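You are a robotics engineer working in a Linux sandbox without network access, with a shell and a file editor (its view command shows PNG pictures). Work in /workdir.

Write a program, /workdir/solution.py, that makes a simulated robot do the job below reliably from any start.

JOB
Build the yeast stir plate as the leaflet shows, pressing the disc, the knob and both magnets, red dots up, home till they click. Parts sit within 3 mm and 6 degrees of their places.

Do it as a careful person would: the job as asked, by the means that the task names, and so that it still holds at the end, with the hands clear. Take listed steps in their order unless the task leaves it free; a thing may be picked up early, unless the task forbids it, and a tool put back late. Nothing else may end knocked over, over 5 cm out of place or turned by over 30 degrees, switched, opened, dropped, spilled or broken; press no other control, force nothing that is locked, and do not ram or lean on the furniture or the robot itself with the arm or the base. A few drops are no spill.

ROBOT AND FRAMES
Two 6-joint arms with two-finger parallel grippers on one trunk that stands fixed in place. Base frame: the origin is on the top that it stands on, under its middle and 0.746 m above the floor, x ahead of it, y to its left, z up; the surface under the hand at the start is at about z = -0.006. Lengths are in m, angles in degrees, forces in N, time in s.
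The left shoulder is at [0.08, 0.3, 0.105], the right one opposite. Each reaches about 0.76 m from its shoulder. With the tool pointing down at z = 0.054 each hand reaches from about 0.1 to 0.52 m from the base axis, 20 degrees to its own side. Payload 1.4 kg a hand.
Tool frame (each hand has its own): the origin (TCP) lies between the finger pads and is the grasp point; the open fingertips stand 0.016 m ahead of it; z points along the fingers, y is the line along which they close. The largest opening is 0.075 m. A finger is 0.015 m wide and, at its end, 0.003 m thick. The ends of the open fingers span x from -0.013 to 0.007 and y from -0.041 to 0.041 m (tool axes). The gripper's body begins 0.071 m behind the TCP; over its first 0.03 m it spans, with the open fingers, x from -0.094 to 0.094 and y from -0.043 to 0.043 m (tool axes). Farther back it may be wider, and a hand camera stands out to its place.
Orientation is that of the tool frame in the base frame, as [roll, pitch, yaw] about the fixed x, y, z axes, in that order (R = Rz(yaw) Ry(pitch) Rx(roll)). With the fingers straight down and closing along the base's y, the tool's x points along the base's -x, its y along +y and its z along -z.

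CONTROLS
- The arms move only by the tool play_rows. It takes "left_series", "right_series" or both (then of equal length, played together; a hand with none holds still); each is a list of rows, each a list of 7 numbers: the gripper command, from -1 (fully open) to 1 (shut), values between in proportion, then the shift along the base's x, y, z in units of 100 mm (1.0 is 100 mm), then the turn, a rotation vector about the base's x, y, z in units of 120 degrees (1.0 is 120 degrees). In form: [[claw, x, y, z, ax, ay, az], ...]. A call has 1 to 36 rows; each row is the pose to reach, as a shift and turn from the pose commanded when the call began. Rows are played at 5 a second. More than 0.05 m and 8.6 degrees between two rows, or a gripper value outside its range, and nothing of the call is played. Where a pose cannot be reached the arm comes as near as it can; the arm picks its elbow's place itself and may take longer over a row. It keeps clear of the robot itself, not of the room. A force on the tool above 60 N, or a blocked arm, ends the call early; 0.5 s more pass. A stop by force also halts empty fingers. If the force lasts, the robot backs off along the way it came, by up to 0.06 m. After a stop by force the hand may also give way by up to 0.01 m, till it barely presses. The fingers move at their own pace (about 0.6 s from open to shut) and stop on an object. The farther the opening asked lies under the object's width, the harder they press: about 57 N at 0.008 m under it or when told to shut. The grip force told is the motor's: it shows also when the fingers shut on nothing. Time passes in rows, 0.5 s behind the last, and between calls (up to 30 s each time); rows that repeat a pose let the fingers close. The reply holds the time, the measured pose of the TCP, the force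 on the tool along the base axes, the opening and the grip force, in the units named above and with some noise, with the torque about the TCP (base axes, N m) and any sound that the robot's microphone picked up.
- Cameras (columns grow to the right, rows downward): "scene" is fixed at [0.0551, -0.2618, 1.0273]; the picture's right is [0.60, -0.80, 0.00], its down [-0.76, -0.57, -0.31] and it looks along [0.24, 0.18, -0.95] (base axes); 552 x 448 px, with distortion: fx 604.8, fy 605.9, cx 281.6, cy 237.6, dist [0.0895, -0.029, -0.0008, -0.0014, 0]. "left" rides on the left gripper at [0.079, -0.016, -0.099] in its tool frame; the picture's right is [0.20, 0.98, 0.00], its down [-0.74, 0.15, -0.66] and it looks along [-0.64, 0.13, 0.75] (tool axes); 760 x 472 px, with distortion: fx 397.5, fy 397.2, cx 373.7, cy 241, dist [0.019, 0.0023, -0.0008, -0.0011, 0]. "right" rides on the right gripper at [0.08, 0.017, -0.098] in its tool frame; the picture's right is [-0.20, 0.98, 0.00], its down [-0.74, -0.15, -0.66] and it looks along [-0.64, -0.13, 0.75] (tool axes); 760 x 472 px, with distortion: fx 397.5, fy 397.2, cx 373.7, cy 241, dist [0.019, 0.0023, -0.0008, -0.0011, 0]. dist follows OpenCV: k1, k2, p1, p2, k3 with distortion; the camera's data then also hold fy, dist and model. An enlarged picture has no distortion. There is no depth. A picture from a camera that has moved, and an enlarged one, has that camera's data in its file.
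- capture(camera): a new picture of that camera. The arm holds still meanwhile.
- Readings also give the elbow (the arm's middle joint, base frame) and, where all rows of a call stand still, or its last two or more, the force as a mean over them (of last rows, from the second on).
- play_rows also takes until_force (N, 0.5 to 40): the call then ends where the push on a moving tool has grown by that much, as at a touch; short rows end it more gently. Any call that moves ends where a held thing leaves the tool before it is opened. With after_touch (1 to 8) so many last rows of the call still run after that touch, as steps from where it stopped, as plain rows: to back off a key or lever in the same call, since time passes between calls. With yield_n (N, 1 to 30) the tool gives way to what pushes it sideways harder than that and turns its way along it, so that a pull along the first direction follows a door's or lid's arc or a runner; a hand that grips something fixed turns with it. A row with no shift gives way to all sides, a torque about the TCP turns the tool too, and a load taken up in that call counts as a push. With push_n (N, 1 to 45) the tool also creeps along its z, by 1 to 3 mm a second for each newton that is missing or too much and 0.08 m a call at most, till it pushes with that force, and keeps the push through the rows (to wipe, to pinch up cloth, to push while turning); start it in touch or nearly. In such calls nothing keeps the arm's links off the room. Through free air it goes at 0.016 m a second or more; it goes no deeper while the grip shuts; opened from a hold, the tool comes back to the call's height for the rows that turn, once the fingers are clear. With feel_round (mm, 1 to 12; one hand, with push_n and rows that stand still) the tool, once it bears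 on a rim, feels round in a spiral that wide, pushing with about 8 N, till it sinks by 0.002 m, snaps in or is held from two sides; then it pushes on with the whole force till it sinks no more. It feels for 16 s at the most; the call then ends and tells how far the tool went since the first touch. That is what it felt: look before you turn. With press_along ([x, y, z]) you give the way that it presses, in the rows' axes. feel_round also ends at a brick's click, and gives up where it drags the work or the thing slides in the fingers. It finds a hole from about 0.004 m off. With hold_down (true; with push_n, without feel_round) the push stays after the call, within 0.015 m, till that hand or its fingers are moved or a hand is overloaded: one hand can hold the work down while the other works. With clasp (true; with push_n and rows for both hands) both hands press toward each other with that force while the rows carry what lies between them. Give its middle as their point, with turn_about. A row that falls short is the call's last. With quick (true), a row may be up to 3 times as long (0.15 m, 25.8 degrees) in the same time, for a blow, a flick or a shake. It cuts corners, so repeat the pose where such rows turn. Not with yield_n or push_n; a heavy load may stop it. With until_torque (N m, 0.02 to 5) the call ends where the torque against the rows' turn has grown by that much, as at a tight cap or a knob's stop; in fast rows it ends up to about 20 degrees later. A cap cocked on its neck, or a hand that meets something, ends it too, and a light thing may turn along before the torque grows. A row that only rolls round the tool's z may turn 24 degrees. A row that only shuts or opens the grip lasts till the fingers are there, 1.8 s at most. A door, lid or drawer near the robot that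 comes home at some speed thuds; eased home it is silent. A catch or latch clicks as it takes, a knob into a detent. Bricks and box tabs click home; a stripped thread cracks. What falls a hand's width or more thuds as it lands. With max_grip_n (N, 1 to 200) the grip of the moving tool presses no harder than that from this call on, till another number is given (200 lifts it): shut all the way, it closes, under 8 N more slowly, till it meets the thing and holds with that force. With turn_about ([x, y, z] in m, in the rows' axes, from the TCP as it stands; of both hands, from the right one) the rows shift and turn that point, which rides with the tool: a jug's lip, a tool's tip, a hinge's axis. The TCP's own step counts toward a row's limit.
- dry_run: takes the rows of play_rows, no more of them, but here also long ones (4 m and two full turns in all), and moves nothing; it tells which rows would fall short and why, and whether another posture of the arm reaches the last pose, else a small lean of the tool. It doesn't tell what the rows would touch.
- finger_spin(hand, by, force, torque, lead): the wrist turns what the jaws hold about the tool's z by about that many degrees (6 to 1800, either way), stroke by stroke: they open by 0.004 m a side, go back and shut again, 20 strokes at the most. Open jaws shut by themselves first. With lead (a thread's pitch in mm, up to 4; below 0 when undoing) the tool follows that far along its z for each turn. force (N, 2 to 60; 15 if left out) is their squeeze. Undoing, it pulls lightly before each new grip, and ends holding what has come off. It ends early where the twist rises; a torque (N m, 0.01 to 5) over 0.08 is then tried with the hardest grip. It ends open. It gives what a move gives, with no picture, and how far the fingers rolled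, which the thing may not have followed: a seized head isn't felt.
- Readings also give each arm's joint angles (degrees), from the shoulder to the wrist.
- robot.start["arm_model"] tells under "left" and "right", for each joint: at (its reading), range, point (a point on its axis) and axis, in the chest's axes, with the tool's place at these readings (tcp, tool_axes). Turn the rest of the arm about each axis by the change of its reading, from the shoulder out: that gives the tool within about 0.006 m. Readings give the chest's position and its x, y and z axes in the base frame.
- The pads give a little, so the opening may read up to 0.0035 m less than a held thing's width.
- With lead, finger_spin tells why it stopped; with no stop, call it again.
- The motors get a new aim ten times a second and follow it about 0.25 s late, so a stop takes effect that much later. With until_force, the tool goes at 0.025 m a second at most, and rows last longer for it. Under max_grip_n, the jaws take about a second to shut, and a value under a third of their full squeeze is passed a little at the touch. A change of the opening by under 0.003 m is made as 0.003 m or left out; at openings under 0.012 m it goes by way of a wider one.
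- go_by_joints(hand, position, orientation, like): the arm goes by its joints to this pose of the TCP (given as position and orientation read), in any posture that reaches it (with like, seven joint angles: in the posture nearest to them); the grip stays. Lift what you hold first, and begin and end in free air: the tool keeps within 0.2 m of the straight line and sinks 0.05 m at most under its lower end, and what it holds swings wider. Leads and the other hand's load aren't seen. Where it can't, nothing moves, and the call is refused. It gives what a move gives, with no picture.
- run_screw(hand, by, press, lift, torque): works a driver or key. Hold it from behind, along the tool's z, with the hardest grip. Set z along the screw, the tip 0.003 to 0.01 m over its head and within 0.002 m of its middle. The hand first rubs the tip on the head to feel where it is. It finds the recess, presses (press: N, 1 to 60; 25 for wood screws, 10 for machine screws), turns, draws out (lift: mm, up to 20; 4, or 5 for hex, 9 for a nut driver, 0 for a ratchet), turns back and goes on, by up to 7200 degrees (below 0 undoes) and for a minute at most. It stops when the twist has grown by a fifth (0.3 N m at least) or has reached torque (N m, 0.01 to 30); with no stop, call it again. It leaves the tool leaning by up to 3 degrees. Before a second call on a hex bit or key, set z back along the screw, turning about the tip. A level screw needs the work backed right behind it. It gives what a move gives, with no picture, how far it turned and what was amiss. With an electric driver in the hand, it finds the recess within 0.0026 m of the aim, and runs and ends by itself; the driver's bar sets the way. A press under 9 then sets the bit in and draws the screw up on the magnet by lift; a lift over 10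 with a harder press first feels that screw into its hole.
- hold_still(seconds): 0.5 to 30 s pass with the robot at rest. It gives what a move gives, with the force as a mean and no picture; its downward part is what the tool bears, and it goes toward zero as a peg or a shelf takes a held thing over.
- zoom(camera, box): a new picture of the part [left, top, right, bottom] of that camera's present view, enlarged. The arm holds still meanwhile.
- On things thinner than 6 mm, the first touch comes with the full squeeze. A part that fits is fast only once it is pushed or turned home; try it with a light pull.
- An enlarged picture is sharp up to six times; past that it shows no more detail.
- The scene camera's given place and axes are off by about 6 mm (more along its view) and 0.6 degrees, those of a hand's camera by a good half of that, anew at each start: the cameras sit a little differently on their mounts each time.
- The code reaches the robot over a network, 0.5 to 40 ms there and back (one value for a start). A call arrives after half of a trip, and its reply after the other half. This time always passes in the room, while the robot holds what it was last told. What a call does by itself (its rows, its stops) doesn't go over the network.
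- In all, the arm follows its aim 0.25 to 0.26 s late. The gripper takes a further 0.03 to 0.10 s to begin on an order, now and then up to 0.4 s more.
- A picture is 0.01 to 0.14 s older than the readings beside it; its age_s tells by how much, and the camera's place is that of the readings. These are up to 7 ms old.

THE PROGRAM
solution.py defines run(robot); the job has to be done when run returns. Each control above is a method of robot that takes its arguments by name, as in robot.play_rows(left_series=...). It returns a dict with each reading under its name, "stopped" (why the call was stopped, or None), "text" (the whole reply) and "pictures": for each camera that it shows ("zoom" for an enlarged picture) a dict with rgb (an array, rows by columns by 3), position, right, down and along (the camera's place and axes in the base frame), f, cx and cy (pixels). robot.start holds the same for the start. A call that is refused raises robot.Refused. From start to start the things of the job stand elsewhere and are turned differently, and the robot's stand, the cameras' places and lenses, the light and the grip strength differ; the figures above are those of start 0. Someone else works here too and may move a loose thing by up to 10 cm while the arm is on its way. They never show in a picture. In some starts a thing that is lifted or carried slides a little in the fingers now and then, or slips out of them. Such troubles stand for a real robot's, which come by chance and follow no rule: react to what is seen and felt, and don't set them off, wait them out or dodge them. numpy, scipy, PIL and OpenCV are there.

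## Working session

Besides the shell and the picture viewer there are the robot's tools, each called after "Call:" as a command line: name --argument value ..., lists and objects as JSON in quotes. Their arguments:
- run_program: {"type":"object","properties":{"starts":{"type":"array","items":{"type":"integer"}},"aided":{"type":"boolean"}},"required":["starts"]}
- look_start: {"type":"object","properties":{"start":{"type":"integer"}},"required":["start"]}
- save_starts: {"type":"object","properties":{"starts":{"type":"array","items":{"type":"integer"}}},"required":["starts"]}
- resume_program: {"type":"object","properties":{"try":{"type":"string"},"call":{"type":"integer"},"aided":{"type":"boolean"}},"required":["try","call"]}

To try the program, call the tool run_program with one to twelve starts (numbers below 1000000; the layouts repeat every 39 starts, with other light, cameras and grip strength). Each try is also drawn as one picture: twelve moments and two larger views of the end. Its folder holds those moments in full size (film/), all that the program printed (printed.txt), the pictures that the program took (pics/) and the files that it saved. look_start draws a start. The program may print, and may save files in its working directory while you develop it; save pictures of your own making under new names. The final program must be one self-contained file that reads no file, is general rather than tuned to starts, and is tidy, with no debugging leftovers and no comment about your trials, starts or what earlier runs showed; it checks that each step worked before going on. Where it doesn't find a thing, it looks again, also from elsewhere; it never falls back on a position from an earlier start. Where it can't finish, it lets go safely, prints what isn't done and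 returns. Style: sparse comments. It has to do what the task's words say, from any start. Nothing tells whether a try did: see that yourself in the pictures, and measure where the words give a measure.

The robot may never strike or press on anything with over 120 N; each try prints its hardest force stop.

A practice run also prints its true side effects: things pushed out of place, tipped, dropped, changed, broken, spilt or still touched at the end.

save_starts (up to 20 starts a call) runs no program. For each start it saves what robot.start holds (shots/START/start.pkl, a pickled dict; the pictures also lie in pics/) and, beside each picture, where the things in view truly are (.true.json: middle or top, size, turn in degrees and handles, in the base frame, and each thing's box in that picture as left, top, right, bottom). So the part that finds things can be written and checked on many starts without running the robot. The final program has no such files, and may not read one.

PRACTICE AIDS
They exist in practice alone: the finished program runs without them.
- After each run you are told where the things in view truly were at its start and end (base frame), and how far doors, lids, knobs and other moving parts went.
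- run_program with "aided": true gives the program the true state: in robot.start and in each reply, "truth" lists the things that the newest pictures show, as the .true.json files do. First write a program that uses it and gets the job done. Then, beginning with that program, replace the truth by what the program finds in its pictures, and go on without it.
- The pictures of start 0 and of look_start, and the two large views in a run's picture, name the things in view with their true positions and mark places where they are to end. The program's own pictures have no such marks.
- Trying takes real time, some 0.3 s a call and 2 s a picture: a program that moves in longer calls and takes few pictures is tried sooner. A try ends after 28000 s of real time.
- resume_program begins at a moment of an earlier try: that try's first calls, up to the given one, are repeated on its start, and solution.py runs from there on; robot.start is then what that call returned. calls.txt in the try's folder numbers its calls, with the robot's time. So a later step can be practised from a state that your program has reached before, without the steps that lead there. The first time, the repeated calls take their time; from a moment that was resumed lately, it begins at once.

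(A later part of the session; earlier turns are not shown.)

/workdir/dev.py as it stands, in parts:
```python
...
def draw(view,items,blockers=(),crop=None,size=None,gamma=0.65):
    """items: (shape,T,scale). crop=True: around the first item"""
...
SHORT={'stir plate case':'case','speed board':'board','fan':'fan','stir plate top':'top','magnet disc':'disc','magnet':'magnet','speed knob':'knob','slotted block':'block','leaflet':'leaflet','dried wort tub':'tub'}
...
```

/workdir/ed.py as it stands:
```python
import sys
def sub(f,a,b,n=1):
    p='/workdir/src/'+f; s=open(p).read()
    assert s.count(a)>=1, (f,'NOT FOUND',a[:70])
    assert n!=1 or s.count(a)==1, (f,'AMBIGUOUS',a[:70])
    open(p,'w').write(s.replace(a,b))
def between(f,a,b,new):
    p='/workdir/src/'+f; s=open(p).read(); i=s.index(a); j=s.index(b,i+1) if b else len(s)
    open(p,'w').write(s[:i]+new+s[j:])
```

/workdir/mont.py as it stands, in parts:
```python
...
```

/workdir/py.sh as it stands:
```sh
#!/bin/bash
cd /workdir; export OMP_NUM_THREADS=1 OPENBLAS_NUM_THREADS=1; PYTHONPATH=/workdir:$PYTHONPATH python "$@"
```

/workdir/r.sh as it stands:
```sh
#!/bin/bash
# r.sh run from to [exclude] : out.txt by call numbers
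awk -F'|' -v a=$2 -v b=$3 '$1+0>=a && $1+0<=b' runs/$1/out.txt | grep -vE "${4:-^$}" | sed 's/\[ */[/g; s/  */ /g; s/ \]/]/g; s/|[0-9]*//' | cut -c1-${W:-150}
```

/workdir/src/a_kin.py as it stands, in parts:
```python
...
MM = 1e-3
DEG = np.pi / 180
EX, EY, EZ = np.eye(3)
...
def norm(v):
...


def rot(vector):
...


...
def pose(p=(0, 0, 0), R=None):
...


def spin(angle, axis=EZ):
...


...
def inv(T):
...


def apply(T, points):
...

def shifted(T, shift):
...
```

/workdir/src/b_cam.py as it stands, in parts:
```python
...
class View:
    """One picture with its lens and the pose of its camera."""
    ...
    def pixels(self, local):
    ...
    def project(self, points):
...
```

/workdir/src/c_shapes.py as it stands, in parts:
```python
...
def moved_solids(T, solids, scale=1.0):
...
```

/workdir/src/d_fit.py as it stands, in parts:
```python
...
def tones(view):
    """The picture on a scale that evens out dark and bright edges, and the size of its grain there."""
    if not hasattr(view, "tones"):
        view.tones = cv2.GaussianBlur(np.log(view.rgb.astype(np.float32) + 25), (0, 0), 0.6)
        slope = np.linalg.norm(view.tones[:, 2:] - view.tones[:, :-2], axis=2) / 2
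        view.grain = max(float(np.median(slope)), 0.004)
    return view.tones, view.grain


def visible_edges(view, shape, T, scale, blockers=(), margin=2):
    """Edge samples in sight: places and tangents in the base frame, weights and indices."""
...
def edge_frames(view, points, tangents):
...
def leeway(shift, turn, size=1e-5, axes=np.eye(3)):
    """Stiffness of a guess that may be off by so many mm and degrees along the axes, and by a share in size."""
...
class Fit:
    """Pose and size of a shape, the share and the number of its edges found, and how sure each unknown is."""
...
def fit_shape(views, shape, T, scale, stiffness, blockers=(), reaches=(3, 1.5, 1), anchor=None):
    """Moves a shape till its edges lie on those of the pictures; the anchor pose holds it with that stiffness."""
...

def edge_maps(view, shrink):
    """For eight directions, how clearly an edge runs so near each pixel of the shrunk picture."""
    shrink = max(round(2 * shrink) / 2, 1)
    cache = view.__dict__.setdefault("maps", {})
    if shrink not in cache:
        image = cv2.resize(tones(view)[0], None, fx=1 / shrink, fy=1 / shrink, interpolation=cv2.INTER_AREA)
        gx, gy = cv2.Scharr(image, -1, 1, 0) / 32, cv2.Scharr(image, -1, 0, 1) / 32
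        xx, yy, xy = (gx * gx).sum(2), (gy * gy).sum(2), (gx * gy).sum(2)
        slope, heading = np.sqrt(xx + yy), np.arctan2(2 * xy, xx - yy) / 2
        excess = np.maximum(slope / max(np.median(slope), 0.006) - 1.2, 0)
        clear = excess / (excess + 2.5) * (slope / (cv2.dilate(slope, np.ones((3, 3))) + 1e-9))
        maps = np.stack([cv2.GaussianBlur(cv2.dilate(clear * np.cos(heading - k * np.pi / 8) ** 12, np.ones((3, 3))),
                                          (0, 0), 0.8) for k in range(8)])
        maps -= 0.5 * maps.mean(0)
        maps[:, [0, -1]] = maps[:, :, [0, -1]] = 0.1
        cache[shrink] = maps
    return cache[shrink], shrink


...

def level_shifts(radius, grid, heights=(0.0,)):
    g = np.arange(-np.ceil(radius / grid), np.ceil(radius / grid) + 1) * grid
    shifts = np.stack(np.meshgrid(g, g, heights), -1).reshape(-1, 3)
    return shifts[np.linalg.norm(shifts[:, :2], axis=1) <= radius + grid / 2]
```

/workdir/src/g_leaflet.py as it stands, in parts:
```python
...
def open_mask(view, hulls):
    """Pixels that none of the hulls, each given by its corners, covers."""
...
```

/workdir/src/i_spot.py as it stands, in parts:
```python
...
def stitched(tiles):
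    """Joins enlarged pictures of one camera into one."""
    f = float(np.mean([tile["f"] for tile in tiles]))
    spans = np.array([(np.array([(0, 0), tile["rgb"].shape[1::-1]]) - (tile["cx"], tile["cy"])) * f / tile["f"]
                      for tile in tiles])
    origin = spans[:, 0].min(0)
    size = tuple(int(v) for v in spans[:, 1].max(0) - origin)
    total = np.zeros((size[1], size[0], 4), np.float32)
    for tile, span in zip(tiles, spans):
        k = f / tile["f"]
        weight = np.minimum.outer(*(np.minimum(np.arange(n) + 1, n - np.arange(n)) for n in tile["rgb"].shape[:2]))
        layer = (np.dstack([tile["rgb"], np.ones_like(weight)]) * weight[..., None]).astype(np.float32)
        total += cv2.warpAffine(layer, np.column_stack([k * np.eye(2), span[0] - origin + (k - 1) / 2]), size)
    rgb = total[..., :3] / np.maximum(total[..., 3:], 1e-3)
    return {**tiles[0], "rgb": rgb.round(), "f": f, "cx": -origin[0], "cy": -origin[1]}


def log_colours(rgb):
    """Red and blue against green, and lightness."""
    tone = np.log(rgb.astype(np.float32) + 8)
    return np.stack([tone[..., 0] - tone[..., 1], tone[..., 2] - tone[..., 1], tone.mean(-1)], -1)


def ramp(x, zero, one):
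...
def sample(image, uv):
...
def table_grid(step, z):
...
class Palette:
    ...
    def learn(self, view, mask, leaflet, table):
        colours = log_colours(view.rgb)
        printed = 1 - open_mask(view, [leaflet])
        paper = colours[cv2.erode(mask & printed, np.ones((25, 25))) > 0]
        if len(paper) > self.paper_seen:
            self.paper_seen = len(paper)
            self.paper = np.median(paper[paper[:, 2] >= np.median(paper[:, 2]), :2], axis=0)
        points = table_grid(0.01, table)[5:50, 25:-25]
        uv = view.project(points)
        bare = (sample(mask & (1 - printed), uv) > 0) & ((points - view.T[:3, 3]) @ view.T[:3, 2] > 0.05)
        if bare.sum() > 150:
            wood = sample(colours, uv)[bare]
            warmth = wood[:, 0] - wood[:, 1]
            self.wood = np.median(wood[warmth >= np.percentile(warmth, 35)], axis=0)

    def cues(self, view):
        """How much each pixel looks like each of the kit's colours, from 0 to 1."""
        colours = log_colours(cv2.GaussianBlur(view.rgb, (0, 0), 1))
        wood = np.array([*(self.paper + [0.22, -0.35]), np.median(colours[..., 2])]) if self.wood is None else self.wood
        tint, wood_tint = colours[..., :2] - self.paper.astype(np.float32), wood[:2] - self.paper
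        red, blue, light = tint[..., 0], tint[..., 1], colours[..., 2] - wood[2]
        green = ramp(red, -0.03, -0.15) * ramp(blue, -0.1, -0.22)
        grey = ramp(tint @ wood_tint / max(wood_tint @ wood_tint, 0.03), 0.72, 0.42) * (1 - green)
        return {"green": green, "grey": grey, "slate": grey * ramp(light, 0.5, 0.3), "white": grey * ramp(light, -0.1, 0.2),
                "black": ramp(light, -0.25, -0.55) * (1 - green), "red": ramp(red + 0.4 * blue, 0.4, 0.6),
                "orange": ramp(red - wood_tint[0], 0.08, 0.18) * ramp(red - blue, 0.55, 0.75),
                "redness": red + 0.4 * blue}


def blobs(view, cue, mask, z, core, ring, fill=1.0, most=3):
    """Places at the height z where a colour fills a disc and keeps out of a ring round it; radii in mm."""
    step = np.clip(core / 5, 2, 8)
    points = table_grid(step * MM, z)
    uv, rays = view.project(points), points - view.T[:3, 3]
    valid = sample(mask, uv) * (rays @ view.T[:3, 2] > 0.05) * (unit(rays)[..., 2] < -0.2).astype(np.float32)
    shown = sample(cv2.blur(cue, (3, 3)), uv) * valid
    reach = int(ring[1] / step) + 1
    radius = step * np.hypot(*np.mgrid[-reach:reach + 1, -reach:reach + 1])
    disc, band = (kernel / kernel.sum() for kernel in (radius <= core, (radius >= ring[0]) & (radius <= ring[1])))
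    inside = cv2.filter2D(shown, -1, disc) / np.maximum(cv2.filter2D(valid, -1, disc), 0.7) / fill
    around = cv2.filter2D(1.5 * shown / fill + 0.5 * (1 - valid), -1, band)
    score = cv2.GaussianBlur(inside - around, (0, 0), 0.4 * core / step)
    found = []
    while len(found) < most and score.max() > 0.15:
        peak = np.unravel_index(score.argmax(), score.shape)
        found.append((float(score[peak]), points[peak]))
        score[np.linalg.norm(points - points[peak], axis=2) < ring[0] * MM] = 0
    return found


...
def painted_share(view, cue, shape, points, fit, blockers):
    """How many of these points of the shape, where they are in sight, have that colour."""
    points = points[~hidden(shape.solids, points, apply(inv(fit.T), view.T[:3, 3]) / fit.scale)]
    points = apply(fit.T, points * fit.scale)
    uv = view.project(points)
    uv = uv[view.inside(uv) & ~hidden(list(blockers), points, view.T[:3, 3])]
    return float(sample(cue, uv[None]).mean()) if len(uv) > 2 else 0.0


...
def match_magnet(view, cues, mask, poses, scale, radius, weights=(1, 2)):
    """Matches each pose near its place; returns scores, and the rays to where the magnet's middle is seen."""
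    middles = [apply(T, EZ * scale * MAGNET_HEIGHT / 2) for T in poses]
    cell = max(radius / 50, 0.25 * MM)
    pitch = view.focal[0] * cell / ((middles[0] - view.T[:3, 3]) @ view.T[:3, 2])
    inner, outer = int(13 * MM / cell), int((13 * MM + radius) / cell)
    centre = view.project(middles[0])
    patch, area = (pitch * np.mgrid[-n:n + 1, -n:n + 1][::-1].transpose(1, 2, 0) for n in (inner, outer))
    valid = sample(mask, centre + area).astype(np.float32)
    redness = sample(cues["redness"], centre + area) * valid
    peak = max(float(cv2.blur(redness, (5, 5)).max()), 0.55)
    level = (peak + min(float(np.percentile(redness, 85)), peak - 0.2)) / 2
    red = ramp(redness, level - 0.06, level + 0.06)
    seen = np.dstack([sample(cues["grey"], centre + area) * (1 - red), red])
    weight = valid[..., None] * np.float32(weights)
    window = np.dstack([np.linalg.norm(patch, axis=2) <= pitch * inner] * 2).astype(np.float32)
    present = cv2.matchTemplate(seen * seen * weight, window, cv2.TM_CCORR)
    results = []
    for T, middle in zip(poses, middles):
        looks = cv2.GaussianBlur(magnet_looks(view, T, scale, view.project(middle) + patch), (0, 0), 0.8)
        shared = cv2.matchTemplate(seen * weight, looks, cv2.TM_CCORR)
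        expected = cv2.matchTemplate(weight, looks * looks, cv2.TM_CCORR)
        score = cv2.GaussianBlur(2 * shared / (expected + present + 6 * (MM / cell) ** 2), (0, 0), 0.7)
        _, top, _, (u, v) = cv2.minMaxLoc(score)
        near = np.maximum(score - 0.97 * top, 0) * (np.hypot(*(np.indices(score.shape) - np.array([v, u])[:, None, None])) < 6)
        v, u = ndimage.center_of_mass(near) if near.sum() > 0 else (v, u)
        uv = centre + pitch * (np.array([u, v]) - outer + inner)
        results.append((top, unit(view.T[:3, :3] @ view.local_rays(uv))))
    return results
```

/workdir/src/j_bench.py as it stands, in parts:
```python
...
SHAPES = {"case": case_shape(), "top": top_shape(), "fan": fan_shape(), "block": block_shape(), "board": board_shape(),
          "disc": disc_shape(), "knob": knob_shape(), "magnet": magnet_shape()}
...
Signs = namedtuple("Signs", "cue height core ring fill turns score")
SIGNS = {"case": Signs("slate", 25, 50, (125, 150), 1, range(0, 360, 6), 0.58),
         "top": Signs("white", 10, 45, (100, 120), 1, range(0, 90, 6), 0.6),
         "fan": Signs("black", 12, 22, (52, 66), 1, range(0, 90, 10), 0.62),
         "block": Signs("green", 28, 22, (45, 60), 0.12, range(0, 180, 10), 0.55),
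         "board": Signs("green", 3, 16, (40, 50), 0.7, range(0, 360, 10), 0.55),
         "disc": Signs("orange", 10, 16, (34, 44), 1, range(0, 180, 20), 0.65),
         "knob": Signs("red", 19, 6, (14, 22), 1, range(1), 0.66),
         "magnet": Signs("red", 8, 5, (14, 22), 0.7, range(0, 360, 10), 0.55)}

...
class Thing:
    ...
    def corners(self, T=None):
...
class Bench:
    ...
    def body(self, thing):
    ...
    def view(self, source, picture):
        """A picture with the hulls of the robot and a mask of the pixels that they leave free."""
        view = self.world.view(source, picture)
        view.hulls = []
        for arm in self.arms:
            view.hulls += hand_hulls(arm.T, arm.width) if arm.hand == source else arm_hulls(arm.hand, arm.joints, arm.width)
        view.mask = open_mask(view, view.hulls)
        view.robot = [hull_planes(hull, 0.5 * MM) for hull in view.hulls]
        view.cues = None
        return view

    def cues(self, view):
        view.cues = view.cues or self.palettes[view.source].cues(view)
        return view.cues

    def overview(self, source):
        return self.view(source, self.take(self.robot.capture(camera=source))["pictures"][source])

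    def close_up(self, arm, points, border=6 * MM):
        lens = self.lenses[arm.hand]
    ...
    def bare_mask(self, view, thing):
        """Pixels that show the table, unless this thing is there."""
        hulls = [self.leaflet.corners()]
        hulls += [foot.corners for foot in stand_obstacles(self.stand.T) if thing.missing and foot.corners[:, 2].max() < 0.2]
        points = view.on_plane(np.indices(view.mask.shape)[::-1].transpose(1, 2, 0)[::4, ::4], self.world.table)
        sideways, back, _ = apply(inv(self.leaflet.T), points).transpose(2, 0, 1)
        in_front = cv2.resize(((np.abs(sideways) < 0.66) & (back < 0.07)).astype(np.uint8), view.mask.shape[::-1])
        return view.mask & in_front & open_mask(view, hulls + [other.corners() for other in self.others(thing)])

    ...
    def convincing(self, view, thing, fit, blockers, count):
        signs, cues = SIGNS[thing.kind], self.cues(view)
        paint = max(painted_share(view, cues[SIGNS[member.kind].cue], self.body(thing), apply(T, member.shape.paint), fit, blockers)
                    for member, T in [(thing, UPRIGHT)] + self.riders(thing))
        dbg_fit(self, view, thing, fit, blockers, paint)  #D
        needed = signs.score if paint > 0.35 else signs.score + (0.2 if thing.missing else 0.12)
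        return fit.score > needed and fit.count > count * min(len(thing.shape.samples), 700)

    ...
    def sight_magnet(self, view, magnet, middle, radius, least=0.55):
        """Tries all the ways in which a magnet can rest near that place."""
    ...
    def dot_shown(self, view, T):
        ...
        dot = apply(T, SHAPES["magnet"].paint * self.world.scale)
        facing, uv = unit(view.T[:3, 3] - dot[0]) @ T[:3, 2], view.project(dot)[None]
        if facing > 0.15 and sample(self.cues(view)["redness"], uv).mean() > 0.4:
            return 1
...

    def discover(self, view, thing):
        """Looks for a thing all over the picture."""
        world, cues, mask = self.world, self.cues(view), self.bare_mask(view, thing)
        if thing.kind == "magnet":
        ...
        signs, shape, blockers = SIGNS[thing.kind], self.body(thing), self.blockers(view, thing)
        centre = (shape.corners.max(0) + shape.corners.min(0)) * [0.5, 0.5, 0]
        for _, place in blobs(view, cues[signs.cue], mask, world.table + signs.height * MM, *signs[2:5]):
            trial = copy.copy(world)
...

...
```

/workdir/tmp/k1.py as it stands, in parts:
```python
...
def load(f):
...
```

```bash
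cd /workdir && cat > tmp/e1.py <<'E'
from ed import *
between('d_fit.py','    if not hasattr(view, "tones"):','    return view.tones, view.grain','''    if view.tones is None:
        view.tones = cv2.GaussianBlur(cv2.LUT(view.rgb, np.log(np.arange(25, 281, dtype=np.float32))), (0, 0), 0.6)
        slope = np.linalg.norm(view.tones[::4, 2:] - view.tones[::4, :-2], axis=2) / 2
        view.grain = max(float(np.median(slope)), 0.004)
''')
sub('b_cam.py','''u @ vt)
''','''u @ vt)
        self.tones = self.cues = None
''')
between('d_fit.py','def edge_maps','def level_shifts','''def edge_maps(image, shrink):
    """For eight directions, how clearly an edge runs so near each pixel of the shrunk picture."""
    image = cv2.resize(image, None, fx=1 / shrink, fy=1 / shrink, interpolation=cv2.INTER_AREA)
    gx, gy = cv2.Scharr(image, -1, 1, 0) / 32, cv2.Scharr(image, -1, 0, 1) / 32
    xx, yy, xy = (gx * gx).sum(2), (gy * gy).sum(2), (gx * gy).sum(2)
    slope, heading = np.sqrt(xx + yy), np.arctan2(2 * xy, xx - yy) / 2
    excess = np.maximum(slope / max(np.median(slope), 0.006) - 1.2, 0)
    clear = excess / (excess + 2.5) * (slope / (cv2.dilate(slope, np.ones((3, 3))) + 1e-9))
    maps = np.stack([cv2.GaussianBlur(cv2.dilate(clear * np.cos(heading - k * np.pi / 8) ** 12, np.ones((3, 3))), (0, 0), 0.8)
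                     for k in range(8)])
    maps -= 0.5 * maps.mean(0)
    maps[:, [0, -1]] = maps[:, :, [0, -1]] = 0.1
    return maps


def search_shape(view, shape, poses, scale, shifts, grid, blockers=(), best=4):
    """The best of the poses, each tried at all the shifts; grid is their spacing in m."""
    per_m = view.focal[0] / norm(poses[0][:3, 3] - view.T[:3, 3])
    shrink = max(round(grid * per_m) / 2, 1)
    uv = view.project(np.vstack([apply(T, shape.corners * scale) for T in poses]))
    uv, border = np.clip(uv, 0, view.size), 1.5 * per_m * np.abs(shifts).max() + 12 * shrink
    low, high = np.clip([uv.min(0) - border, uv.max(0) + border], 0, view.size).astype(int)
    maps, found = edge_maps(tones(view)[0][low[1]:high[1], low[0]:high[0]], shrink), []
    for T in poses:
        points, tangents, weights, _ = visible_edges(view, shape, T, scale, blockers, margin=-30)
        if len(points) < 12:
            continue
        pick = np.linspace(0, len(points) - 1, min(len(points), 170)).astype(int)
        points, tangents, weights = points[pick], tangents[pick], weights[pick]
        across = edge_frames(view, points, tangents)[2]
        heading = np.round(np.arctan2(across[:, 1], across[:, 0]) * 8 / np.pi).astype(int) % 8
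        local = apply(inv(view.T), points) + (shifts @ view.T[:3, :3])[:, None]
        uv = np.clip((view.pixels(local.astype(np.float32)) - low + 0.5) / shrink, 0, np.array(maps.shape[:0:-1]) - 1)
        scores = maps[heading, uv[..., 1].astype(int), uv[..., 0].astype(int)] @ weights / weights.sum()
        for _ in range(min(best, 4)):
            k = scores.argmax()
            found.append((scores[k], shifted(T, shifts[k])))
            scores[np.linalg.norm(shifts - shifts[k], axis=1) < 1.6 * grid] = -1
    found.sort(key=lambda entry: -entry[0])
    return [T for _, T in found[:best]]


''')
between('i_spot.py','    total = np.zeros((size[1], size[0], 4)','def log_colours','''    total = np.zeros((size[1], size[0], 4), np.float32)
    for tile, span in zip(tiles, spans - origin):
        k, (low, high) = f / tile["f"], span.astype(int)
        weight = np.minimum.outer(*(np.minimum(np.arange(n) + 1, n - np.arange(n)) for n in tile["rgb"].shape[:2]))
        layer = np.dstack([tile["rgb"], weight > 0]) * weight[..., None].astype(np.float32)
        part = total[low[1]:high[1] + 1, low[0]:high[0] + 1]
        part += cv2.warpAffine(layer, np.column_stack([k * np.eye(2), span[0] - low + (k - 1) / 2]), part.shape[1::-1])
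    total /= np.maximum(total[..., 3:], 1e-3)
    return {**tiles[0], "rgb": cv2.convertScaleAbs(total)[..., :3], "f": f, "cx": -origin[0], "cy": -origin[1]}


''')
between('i_spot.py','        colours = log_colours(view.rgb)','def blobs','''        printed = 1 - open_mask(view, [leaflet])
        paper = log_colours(view.rgb[cv2.erode(mask & printed, np.ones((25, 25))) > 0])
        if len(paper) > self.paper_seen:
            self.paper_seen = len(paper)
            self.paper = np.median(paper[paper[:, 2] >= np.median(paper[:, 2]), :2], axis=0)
        points = table_grid(0.01, table)[5:50, 25:-25]
        uv = view.project(points)
        bare = (sample(mask & (1 - printed), uv) > 0) & ((points - view.T[:3, 3]) @ view.T[:3, 2] > 0.05)
        if bare.sum() > 150:
            wood = log_colours(sample(view.rgb, uv)[bare])
            warmth = wood[:, 0] - wood[:, 1]
            self.wood = np.median(wood[warmth >= np.percentile(warmth, 35)], axis=0)

    def cues(self, view):
        """A function that tells for pixels how much they look like each of the kit's colours, from 0 to 1."""
        smooth, size, wood = cv2.GaussianBlur(view.rgb, (0, 0), 1), view.size, self.wood
        if wood is None:
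            wood = np.array([*(self.paper + [0.22, -0.35]), np.median(log_colours(smooth[::4, ::4])[..., 2])])
        paper, wood_tint = self.paper.astype(np.float32), wood[:2] - self.paper

        def at(uv):
            colours = log_colours(sample(smooth, np.clip(uv, 0, size - 1)))
            tint = colours[..., :2] - paper
            red, blue, light = tint[..., 0], tint[..., 1], colours[..., 2] - wood[2]
            green = ramp(red, -0.03, -0.15) * ramp(blue, -0.1, -0.22)
            grey = ramp(tint @ wood_tint / max(wood_tint @ wood_tint, 0.03), 0.72, 0.42) * (1 - green)
            redness = red + 0.4 * blue
            return {"green": green, "grey": grey, "slate": grey * ramp(light, 0.5, 0.3), "white": grey * ramp(light, -0.1, 0.2),
                    "black": ramp(light, -0.25, -0.55) * (1 - green), "red": ramp(redness, 0.4, 0.6), "redness": redness,
                    "orange": ramp(red - wood_tint[0], 0.08, 0.18) * ramp(red - blue, 0.55, 0.75),
                    "glint": np.maximum(grey, ramp(redness, 0.4, 0.6))}

        return at


''')
sub('i_spot.py','shown = sample(cv2.blur(cue, (3, 3)), uv) * valid','shown = np.vstack([cue(rows) for rows in np.array_split(uv, 8)]) * valid')
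sub('i_spot.py','float(sample(cue, uv[None]).mean())','float(cue(uv[None]).mean())')
sub('i_spot.py','''    valid = sample(mask, centre + area).astype(np.float32)
    redness = sample(cues["redness"], centre + area) * valid
''','''    valid, colours = sample(mask, centre + area).astype(np.float32), cues(centre + area)
    redness = colours["redness"] * valid
''')
sub('i_spot.py','sample(cues["grey"], centre + area) * (1 - red)','colours["grey"] * (1 - red)')
sub('j_bench.py','''        return view.cues

''','''        return view.cues

    def cue(self, view, colour):
        return lambda uv: self.cues(view)(uv)[colour]

''')
sub('j_bench.py','''        view.cues = None
''','')
sub('j_bench.py','''        signs, cues = SIGNS[thing.kind], self.cues(view)
        paint = max(painted_share(view, cues[SIGNS[member.kind].cue], self.body(thing), apply(T, member.shape.paint), fit, blockers)
''','''        signs, body = SIGNS[thing.kind], self.body(thing)
        paint = max(painted_share(view, self.cue(view, SIGNS[member.kind].cue), body, apply(T, member.shape.paint), fit, blockers)
''')
sub('j_bench.py','sample(self.cues(view)["redness"], uv).mean()','self.cues(view)(uv)["redness"].mean()')
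between('j_bench.py','        world, cues, mask = self.world','        centre = (shape.corners.max(0)','''        world, signs = self.world, SIGNS[thing.kind]
        places = blobs(view, self.cue(view, signs.cue), self.bare_mask(view, thing), world.table + signs.height * MM, *signs[2:5])
        if thing.kind == "magnet":
            for score, place in places:
                a = np.arange(0, 2 * np.pi, 0.2)
                around = self.cues(view)(view.project(place + 17 * MM * np.c_[np.cos(a), np.sin(a)] @ view.T[:3, :2].T)[None])
                alone = np.maximum(around["glint"], around["green"]).mean() < 0.2
                tried = any(norm(place - other) < 20 * MM for other in self.no_magnets)
                if score > 0.5 and alone and not tried and self.sight_magnet(view, thing, place, 8 * MM, 0.62) is not None:
                    return
            return
        shape, blockers = self.body(thing), self.blockers(view, thing)
''')
sub('j_bench.py','for _, place in blobs(view, cues[signs.cue], mask, world.table + signs.height * MM, *signs[2:5]):','for _, place in places[:3]:')
sub('j_bench.py','"magnet": Signs("red", 8,','"magnet": Signs("glint", 8,')
sub('i_spot.py','fill=1.0, most=3):','fill):')
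sub('i_spot.py','while len(found) < most and','while len(found) < 6 and')
sub('j_bench.py','np.indices(view.mask.shape)[::-1].transpose(1, 2, 0)[::4, ::4]','np.mgrid[:view.size[0]:4, :view.size[1]:4].T')
E
./py.sh tmp/e1.py && ./py.sh tmp/mem.py 033_start39 | cut -c1-200; grep -n "cues" src/*.py | cut -c1-140; ls tmp/*.py; ls shots | tr '\n' ' '
```

```text
   RSS import 99 peak 100 cpu 0.3
   RSS bench 100 peak 100 cpu 0.3
0|0 leaflet [ 0.47 -0.08 -1.51  0.39] 0.951
   RSS leaflet 103 peak 173 cpu 2.1
   RSS mosaic 125 peak 173 cpu 2.3
[1574 1278]
0|0 stand 0.81 163.633 [-15.6    6.58  -4.9 ] [-1.23  0.11 -0.37]
   RSS stand 169 peak 173 cpu 2.5
   RSS colours 169 peak 173 cpu 2.5
   RSS cues 170 peak 173 cpu 2.5
src/b_cam.py:16:        self.tones = self.cues = None
src/i_spot.py:62:    def cues(self, view):
src/i_spot.py:161:def match_magnet(view, cues, mask, poses, scale, radius, weights=(1, 2)):
src/i_spot.py:169:    valid, colours = sample(mask, centre + area).astype(np.float32), cues(centre + area)
src/j_bench.py:138:    def cues(self, view):
src/j_bench.py:139:        view.cues = view.cues or self.palettes[view.source].cues(view)
src/j_bench.py:140:        return view.cues
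src/j_bench.py:143:        return lambda uv: self.cues(view)(uv)[colour]
src/j_bench.py:266:        scores, rays = map(np.array, zip(*match_magnet(view, self.cues(view), self.bare_mask(view, magnet), poses,
src/j_bench.py:319:        if facing > 0.15 and self.cues(view)(uv)["redness"].mean() > 0.4:
src/j_bench.py:330:                around = self.cues(view)(view.project(place + 17 * MM * np.c_[np.cos(a), np.sin(a)] @ view.T[:3, :2].T)[N
tmp/c_shapes_tunable.py
tmp/d1.py
tmp/d2.py
tmp/e1.py
tmp/e2.py
tmp/e3.py
tmp/e4.py
tmp/e5.py
tmp/e6.py
tmp/e7.py
tmp/exp_run.py
tmp/f1.py
tmp/f2.py
tmp/f3.py
tmp/f4.py
tmp/f5.py
tmp/f6.py
tmp/f7.py
tmp/ft.py
tmp/ft2.py
tmp/k1.py
tmp/k2.py
tmp/k3.py
tmp/k4.py
tmp/k5.py
tmp/m1.py
tmp/m2.py
tmp/m_job_v1.py
tmp/mem.py
tmp/mg.py
tmp/p1.py
tmp/p2.py
tmp/p3.py
tmp/p4.py
tmp/p5.py
tmp/q1.py
tmp/q2.py
tmp/q3.py
tmp/q4.py
tmp/q5.py
tmp/rect.py
tmp/sl.py
tmp/st.py
0 1 10 11 12 13 14 15 16 17 18 19 2 3 39 4 40 41 42 43 44 45 46 47 48 49 5 50 51 52 53 54 55 56 57 58 6 7 8 9 Traceback (most recent call last):
  File "/workdir/tmp/mem.py", line 22, in <module>
    b.learn_colours(v); rss('colours'); b.cues(v); rss('cues'); print({k:x.dtype.name for k,x in v.cues.items()})
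                                                                                                 ^^^^^^^^^^^^
AttributeError: 'function' object has no attribute 'items'
```

```bash
cd /workdir && sed -i 's/; print({k:x.dtype.name for k,x in v.cues.items()})//' tmp/mem.py && ./py.sh tmp/mem.py 033_start39 | tail -11 | cut -c1-200; ls -d runs/03[23]_* | xargs -n1 basename | xargs -P2 -I{} sh -c "./py.sh tmp/mem.py {} > tmp/mem_{}.txt"; for d in $(ls -d runs/03[23]_* | xargs -n1 basename); do echo $d new $(grep -E " fit | magnet  " tmp/mem_$d.txt | sed -E 's/.*fit +([a-z]{2})[a-z]* ([0-9.]+).*/\1\2/; s/.* k [0-9]+ ([0-9.]+).*/m\1/') $(tail -1 tmp/mem_$d.txt | cut -d' ' -f7-); echo "            old" $(grep -E "^1[0-9]\|" runs/$d/out.txt | awk '/register/{n++} n==1' | grep -E " fit | magnet f" | sed -E 's/.*fit f[0-9]+ ([a-z]{2})[a-z]* ([0-9.]+).*/\1\2/; s/.* k [0-9]+ ([0-9.]+).*/m\1/'); done | sed 's/0\././g'
```

```text
0|0 register scene
0|0   fit  case 0.86 n517 1.0
0|0   fit  top 0.97 n310 1.0
0|0   fit  fan 0.86 n224 0.961
0|0   fit  block 0.84 n251 0.785
0|0   fit  disc 0.96 n173 1.0
0|0   fit  knob 0.89 n125 1.0
0|0   magnet  [ 0.42 -0.14] k 0 0.92 rival 0.90 lying 0.92 up 0.29
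0|0   magnet  [ 0.37 -0.  ] k 29 0.94 rival 0.83 lying 0.94 up 0.33
0|0   state s=0.970 z=-5.4 case@300,-175 top@405,-327 fan@262,-61 block@221,35 board@221,35 disc@354,170 knob@375,-462 magnet@423,-138 magnet@371,-4
   RSS register 194 peak 194 cpu 5.6
032_start10 new ca.83 to.32 fa.85 bl.77 di.95 m.85 m.87 peak 193 cpu 5.7
            old ca.83 to.32 fa.85 bl.78 di.95 m.86 m.88
032_start12 new ca.79 to.97 fa.79 bl.69 di.97 m.92 m.94 peak 194 cpu 5.6
            old ca.79 to.97 fa.79 bl.69 di.97 m.93 m.94
032_start13 new ca.89 to.97 fa.82 bl.67 di.97 kn.89 m.93 m.94 peak 193 cpu 5.6
            old ca.89 to.97 fa.82 bl.67 di.98 kn.89 m.93 m.94
032_start14 new ca.88 to.97 fa.79 bl.76 di.96 m.90 m.94 peak 194 cpu 5.5
            old ca.88 to.97 fa.79 bl.76 di.96 m.91 m.95
032_start15 new ca.90 to.96 fa.88 bl.73 di.96 kn.85 m.94 m.93 peak 194 cpu 5.5
            old ca.90 to.96 fa.88 bl.74 di.96 kn.86 m.94 m.93
032_start16 new ca.83 to.96 fa.80 bl.70 di.94 kn.87 m.94 m.88 peak 194 cpu 5.4
            old ca.83 to.96 fa.80 bl.70 di.94 kn.88 m.95 m.89
032_start17 new ca.81 to.87 fa.84 bl.73 di.94 kn.84 m.93 m.72 peak 193 cpu 5.4
            old ca.81 to.87 fa.84 bl.73 di.94 kn.85 m.93 m.59 m.72
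032_start19 new ca.82 to.97 fa.82 bl.70 di.97 kn.87 m.93 m.92 peak 196 cpu 5.3
            old ca.82 to.97 fa.82 bl.70 di.97 kn.87 m.93 m.94
032_start8 new ca.76 to.86 fa.86 bl.70 di.82 kn.82 m.93 m.90 peak 194 cpu 5.2
            old ca.76 to.86 fa.86 bl.70 di.82 kn.82 m.93 m.90
033_start39 new ca.86 to.97 fa.86 bl.84 di.96 kn.89 m.92 m.94 peak 194 cpu 5.4
            old ca.86 to.97 fa.86 bl.84 di.96
033_start40 new ca.84 to.96 fa.87 bl.87 di.96 kn.93 m.94 m.94 peak 194 cpu 5.5
            old ca.84 to.96 fa.87 bl.87 di.96 kn.93 m.95 m.94
033_start41 new ca.88 to.97 fa.74 bl.77 di.96 kn.87 m.91 m.94 peak 194 cpu 5.5
            old ca.88 to.97 fa.74 bl.77 di.96 kn.87 m.91
033_start42 new ca.86 to.97 fa.87 bl.72 di.95 kn.91 m.89 m.91 peak 194 cpu 5.6
            old ca.86 to.97 fa.87 bl.72 di.95 kn.89 m.90 m.91
033_start43 new ca.50 ca.81 to.78 fa.84 bl.75 di.95 m.88 peak 194 cpu 6.3
            old ca.48 to.79 fa.84 bl.75 di.95 m.89
033_start44 new ca.83 fa.83 bl.78 di.96 kn.89 m.90 m.93 peak 194 cpu 5.3
            old ca.83 fa.83 bl.78 di.96 kn.89 m.91 m.94
033_start45 new peak 173 cpu 2.5
            old ca.84 to.97 fa.90 bl.72 di.96 kn.94 m.91 m.91
033_start46 new ca.84 to.93 to.26 fa.87 bl.78 di.96 kn.91 m.80 m.83 peak 194 cpu 5.8
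            old ca.84 to.93 to.29 fa.87 bl.78 di.96 kn.91 m.80 m.83
033_start48 new ca.75 to.96 fa.86 bl.89 di.96 kn.89 m.90 m.93 peak 194 cpu 5.5
            old ca.75 to.96 fa.86 bl.89 di.96 kn.89 m.91 m.94
033_start50 new ca.83 to.83 fa.21 fa.23 fa.28 di.94 kn.87 m.90 peak 193 cpu 5.6
            old ca.83 to.83 fa.21 fa.23 fa.27 di.94 kn.87 m.91Traceback (most recent call last):
  File "/workdir/tmp/mem.py", line 22, in <module>
    b.learn_colours(v); rss('colours'); b.cues(v); rss('cues')
    ~~~~~~~~~~~~~~~^^^
  File "/workdir/src/j_bench.py", line 192, in learn_colours
    self.palettes[view.source].learn(view, view.mask, self.leaflet.corners(), self.world.table)
                                                      ^^^^^^^^^^^^^^^^^^^^
AttributeError: 'NoneType' object has no attribute 'corners'
```

```bash
cd /workdir && cat >> src/i_spot.py <<'E'


def sight_anyhow(views, shape, point, scale, turns, blockers):
    """Searches near the point for a shape that may lie in any way, and fits it to all the views."""
    middle, size = (shape.corners.max(0) + shape.corners.min(0)) * scale / 2, np.ptp(shape.corners, axis=0).max()
    slants = [slope * rot(EZ * 2 * np.pi * k / n) @ EX
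              for slope in np.radians(np.arange(0, 181, 15)) for n in [int(23 * np.sin(slope)) + 1] for k in range(n)]
    poses = [pose(point, rot(slant) @ rot(EZ * turn)) @ pose(-middle) for slant in slants for turn in turns]
    grid, stiffness, fits = max(size / 15, 3 * MM), leeway(20, 20), []
    for view in views:
        for T in search_shape(view, shape, poses, scale, level_shifts(55 * MM, grid), grid, best=30):
            ray = T[:3, 3] - view.T[:3, 3]
            for other in views:
                if other is not view:
                    depths = np.arange(-30, 41, 3)[:, None] * MM * ray / ray[2]
                    fits += [fit_shape(views, shape, start, scale, stiffness, blockers, (2 * grid / MM, grid / MM, 2))
                             for start in search_shape(other, shape, [T], scale, depths, grid, best=1)]
    fits = sorted(fits, key=lambda fit: -fit.score)[:8]
    return max((fit_shape(views, shape, fit.T, scale, stiffness, blockers, (3, 2, 1)) for fit in fits),
               key=lambda fit: fit.score * min(fit.count / 300, 1), default=Fit(poses[0], scale))
E
cat > tmp/fa.py <<'E'
from dev import *
ims=[]
for f in sorted(glob.glob('runs/%s_*/fall*.pkl'%sys.argv[1])):
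    d=pickle.load(open(f,'rb')); views=[]
    for x in d['views']:
        v=View.__new__(View); v.__dict__.update(x); v.tones=None; views.append(v)
    kind=d.get('kind','fan'); sh=SHAPES[kind]
    bl=[s for k,T in d['others'] for s in moved_solids(T,SHAPES[k].solids,d['scale'])]
    t=time.process_time()
    fit=sight_anyhow(views,sh,d['point'],d['scale'],np.radians(np.arange(0,90,15)),bl)
    tr=[x for x in d['truth'] if SHORT.get(x['name'])==kind][0]
    print(f[5:17],len(views),'%.2f n%d'%(fit.score,fit.count),'tilt %.0f/%d'%(np.arccos(fit.T[2,2])/DEG,tr['tilt']),(apply(fit.T,EZ*0.0118*d['scale'])-tr['centre'])/MM,'off',(tr['centre']-d['point'])/MM,'%.0fs'%(time.process_time()-t),flush=True)
    ims.append(draw(views[0],[(sh,fit.T,d['scale'])],bl,1.6,280))
ims+=[ims[0]*0]*(-len(ims)%5)
cv2.imwrite('tmp/m.jpg',np.vstack([np.hstack(ims[i:i+5]) for i in range(0,len(ims),5)]))
E
./py.sh tmp/fa.py 033
```

```text
033_start40/ 3 0.88 n369 tilt 180/0 [ 7.59  3.01 -4.75] off [-7.23 -3.11 35.69] 28s
033_start41/ 3 0.82 n351 tilt 151/29 [-1.41  4.02  0.41] off [-27.96  12.99   4.13] 26s
033_start42/ 3 0.69 n271 tilt 140/40 [-4.15  2.2  -4.51] off [ 13.38 -39.1    9.93] 27s
033_start43/ 3 0.52 n320 tilt 83/40 [50.58 -4.11 34.57] off [-28.68 -16.62   5.29] 26s
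033_start44/ 3 0.76 n361 tilt 140/40 [ 3.2   3.65 -7.18] off [-14.4  -31.69  10.62] 26s
033_start45/ 3 0.83 n394 tilt 141/40 [-14.41  -0.82  -1.45] off [19.06 -6.73  5.16] 26s
033_start46/ 3 0.67 n312 tilt 180/0 [ 1.85 -7.34 -4.69] off [-0.16  8.51 35.51] 27s
033_start48/ 3 0.41 n306 tilt 71/40 [ 0.06 37.13 29.28] off [ 26.57 -16.34   6.65] 27s
033_start50/ 3 0.87 n378 tilt 140/40 [ 2.98  5.37 -2.37] off [  1.21 -11.67   7.7 ] 26s
```

```bash
cd /workdir && cat > tmp/e1.py <<'E'
from ed import *
sub('d_fit.py','''        pick = np.linspace(0, len(points) - 1, min(len(points), 170)).astype(int)
''','''        pick, extent = np.linspace(0, len(points) - 1, min(len(points), 170)).astype(int), np.sqrt(weights.sum())
''')
sub('d_fit.py','found.append((scores[k], shifted','found.append((scores[k] * extent, shifted')
between('i_spot.py','def sight_anyhow',None,'''def sight_anyhow(views, shape, point, scale, turns, blockers):
    """Searches near the point for a shape that may lie in any way, and fits it to all the views."""
    middle = pose((shape.corners.max(0) + shape.corners.min(0)) * scale / 2)
    slants = [slope * rot(EZ * 2 * np.pi * k / n) @ EX
              for slope in np.radians(np.arange(0, 91, 15)) for n in [int(23 * np.sin(slope)) + 1] for k in range(n)]
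    poses = [pose(point, rot(slant) @ rot(EZ * turn)) @ inv(middle) for slant in slants for turn in turns]
    grid = max(np.ptp(shape.corners, axis=0).max() / 15, 3 * MM)

    def best_fits(starts, reaches):
        fits = [fit_shape(views, shape, T, scale, leeway(20, 20), blockers, reaches) for T in starts]
        return sorted(fits, key=lambda fit: -fit.count * fit.score ** 2)

    starts = poses[:1]
    for view, other in zip(views, views[1:] + views):
        for T in search_shape(view, shape, poses, scale, level_shifts(55 * MM, grid), grid, best=30):
            ray = T[:3, 3] - view.T[:3, 3]
            starts += search_shape(other, shape, [T], scale, np.arange(-30, 41, 3)[:, None] * MM * ray / ray[2], grid, best=1)
    rough = best_fits(starts, (2 * grid / MM, grid / MM, 2))[:6]
    overturned = middle @ spin(np.pi, EX) @ inv(middle)
    return best_fits([fit.T @ side for fit in rough for side in (np.eye(4), overturned)], (6, 3, 2, 1))[0]
''')
E
./py.sh tmp/e1.py; sed -i "s/d\['point'\],d/d['point']+0.01*EZ,d/" tmp/fa.py; ./py.sh tmp/fa.py 033
```

```text
033_start40/ 3 0.39 n261 tilt 68/0 [  1.86  36.99 -19.18] off [-7.23 -3.11 35.69] 16s
033_start41/ 3 0.84 n726 tilt 29/29 [-3.99  4.11  5.  ] off [-27.96  12.99   4.13] 15s
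033_start42/ 3 0.68 n554 tilt 40/40 [-3.32 -1.39  0.31] off [ 13.38 -39.1    9.93] 15s
033_start43/ 3 0.85 n772 tilt 40/40 [-7.37 -5.15  2.61] off [-28.68 -16.62   5.29] 14s
033_start44/ 3 0.76 n684 tilt 40/40 [ 2.09  0.37 -2.99] off [-14.4  -31.69  10.62] 14s
033_start45/ 3 0.82 n737 tilt 39/40 [-11.41  -2.46   2.65] off [19.06 -6.73  5.16] 14s
033_start46/ 3 0.67 n590 tilt 0/0 [ 1.87 -7.33  0.98] off [-0.16  8.51 35.51] 15s
033_start48/ 3 0.78 n684 tilt 40/40 [-3.47 -1.06 -0.63] off [ 26.57 -16.34   6.65] 15s
033_start50/ 3 0.87 n746 tilt 40/40 [3.59 1.73 2.02] off [  1.21 -11.67   7.7 ] 14s
```

```bash
cd /workdir && W=260 ./r.sh 032_start17 318 450 "low|fit f[0-9]+ (case|top|fan|block|disc|knob)|TRUTH" | cut -c1-330 | sed 's/state.*knob/state/' | head -70
```

```text
326 TEXT ['heard: snap']
335 SEATED magnet [0.07 -0.01 0.27] [-0.02 0.06 -0.] True
335 fit f098 magnet 0.98 n91 0.866
338 magnet f099 [0.28 -0.49] k 2 0.03 rival -0.03 lying 0.03 up 0.00
339 magnet f100 [0.28 -0.49] k 2 0.03 rival -0.03 lying 0.03 up 0.00
340 register right
340 state(-16,-14,-0) magnet(-13,-7,109) magnet?(-19,-347,-176)
340 SETBACK the magnet is not where it was
352 register scene
352 state(-16,-14,-0) magnet(-13,-7,109) magnet?(-19,-347,-176)
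354 register left
354 state(-16,-14,-0) magnet(-13,-7,109) magnet?(-19,-347,-176)
356 register left
356 state(-16,-14,0) magnet(-13,-7,109) magnet?(-19,-347,-176)
358 register left
358 magnet f112 [0.55 -0.34] k 22 0.65 rival 0.04 lying 0.65 up 0.41
358 state?(-16,-14,-0) magnet(-13,-7,109) magnet(254,-203,25)
361 magnet f113 [0.55 -0.34] k 22 0.03 rival -0.03 lying 0.03 up 0.00
362 magnet f114 [0.55 -0.34] k 22 0.50 rival 0.09 lying 0.50 up 0.09
362 fit f115 magnet 0.30 n40 [0.01 0.69 1.27] [0.26 0.23 6.01]
363 register right
363 state(-11,-10,-0) magnet(-13,-7,109) magnet?(254,-203,25)
363 SETBACK the magnet is not where it was
375 register scene
375 state(-14,-13,0) magnet(-12,-7,110) magnet?(256,-202,25)
377 register left
377 state(-14,-13,0) magnet(-12,-7,110) magnet?(256,-202,25)
379 register left
379 state(-14,-12,-0) magnet(-12,-7,110) magnet?(257,-203,25)
381 register left
381 magnet f126 [0.53 -0.32] k 7 0.70 rival 0.41 lying 0.70 up 0.44
381 state?(-14,-12,-0) magnet(-12,-7,110) magnet(217,-171,-125)
384 magnet f127 [0.52 -0.31] k 3 0.53 rival 0.43 lying 0.53 up 0.47
384 fit f128 magnet 0.40 n24 [-2.35 -1.4 -0.79] [0.12 0.09 11.08]
384 fit f129 magnet 0.39 n30 [0.73 -0.07 1.05] [-0.05 -0.04 12.26]
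384 fit f130 magnet 0.34 n45 [0.08 0.38 0.53] [0.1 -0.17 -0.]
384 fit f131 magnet 0.48 n36 [0.11 0.14 0.23] [-0.02 -0.1 0.]
385 magnet f132 [0.52 -0.31] k 17 0.52 rival 0.45 lying 0.52 up 0.47
385 fit f133 magnet 0.40 n31 [1.85 0.61 -0.51] [-0.01 0. 16.57]
385 fit f134 magnet 0.29 n39 [-0.05 1.2 -2.12] [-0.06 0.01 -1.76]
385 fit f135 magnet 0.30 n40 [0.08 0.06 1.05] [0.09 -0. -0.]
385 fit f136 magnet 0.39 n29 [-0.27 0.83 -0.91] [0.05 -0.18 0.]
386 register right
386 state(-13,-14,-0) magnet(-12,-7,110) magnet?(217,-171,-125)
386 SETBACK the magnet is not where it was
398 register scene
398 state(-14,-13,0) magnet(-12,-7,110) magnet?(217,-171,-125)
400 register left
400 state(-14,-13,0) magnet(-12,-7,110) magnet?(217,-171,-125)
402 register left
402 state(-14,-13,-0) magnet(-12,-7,110) magnet?(217,-172,-125)
404 register left
404 state?(-14,-13,0) magnet(-12,-7,110) magnet?(216,-172,-125)
406 register left
406 state?(-14,-13,0) magnet(-12,-7,110) magnet?(216,-172,-125)
408 register left
408 state?(-14,-13,0) magnet(-12,-7,110) magnet?(216,-172,-125)
410 register left
410 state?(-14,-13,0) magnet(-12,-7,110) magnet?(216,-172,-125)
413 register right
413 state(-16,-15,-0) magnet(-12,-7,110) magnet?(216,-171,-125)
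415 register right
415 state(-15,-15,-0) magnet(-12,-7,110) magnet?(216,-172,-125)
417 register right
417 state(-15,-15,0) magnet(-12,-7,110) magnet?(216,-172,-125)
419 register right
419 state(-15,-15,0) magnet(-12,-7,110) magnet?(216,-172,-125)
421 register right
421 state(-15,-15,0) magnet(-12,-7,109) magnet?(216,-172,-125)
423 register right
```

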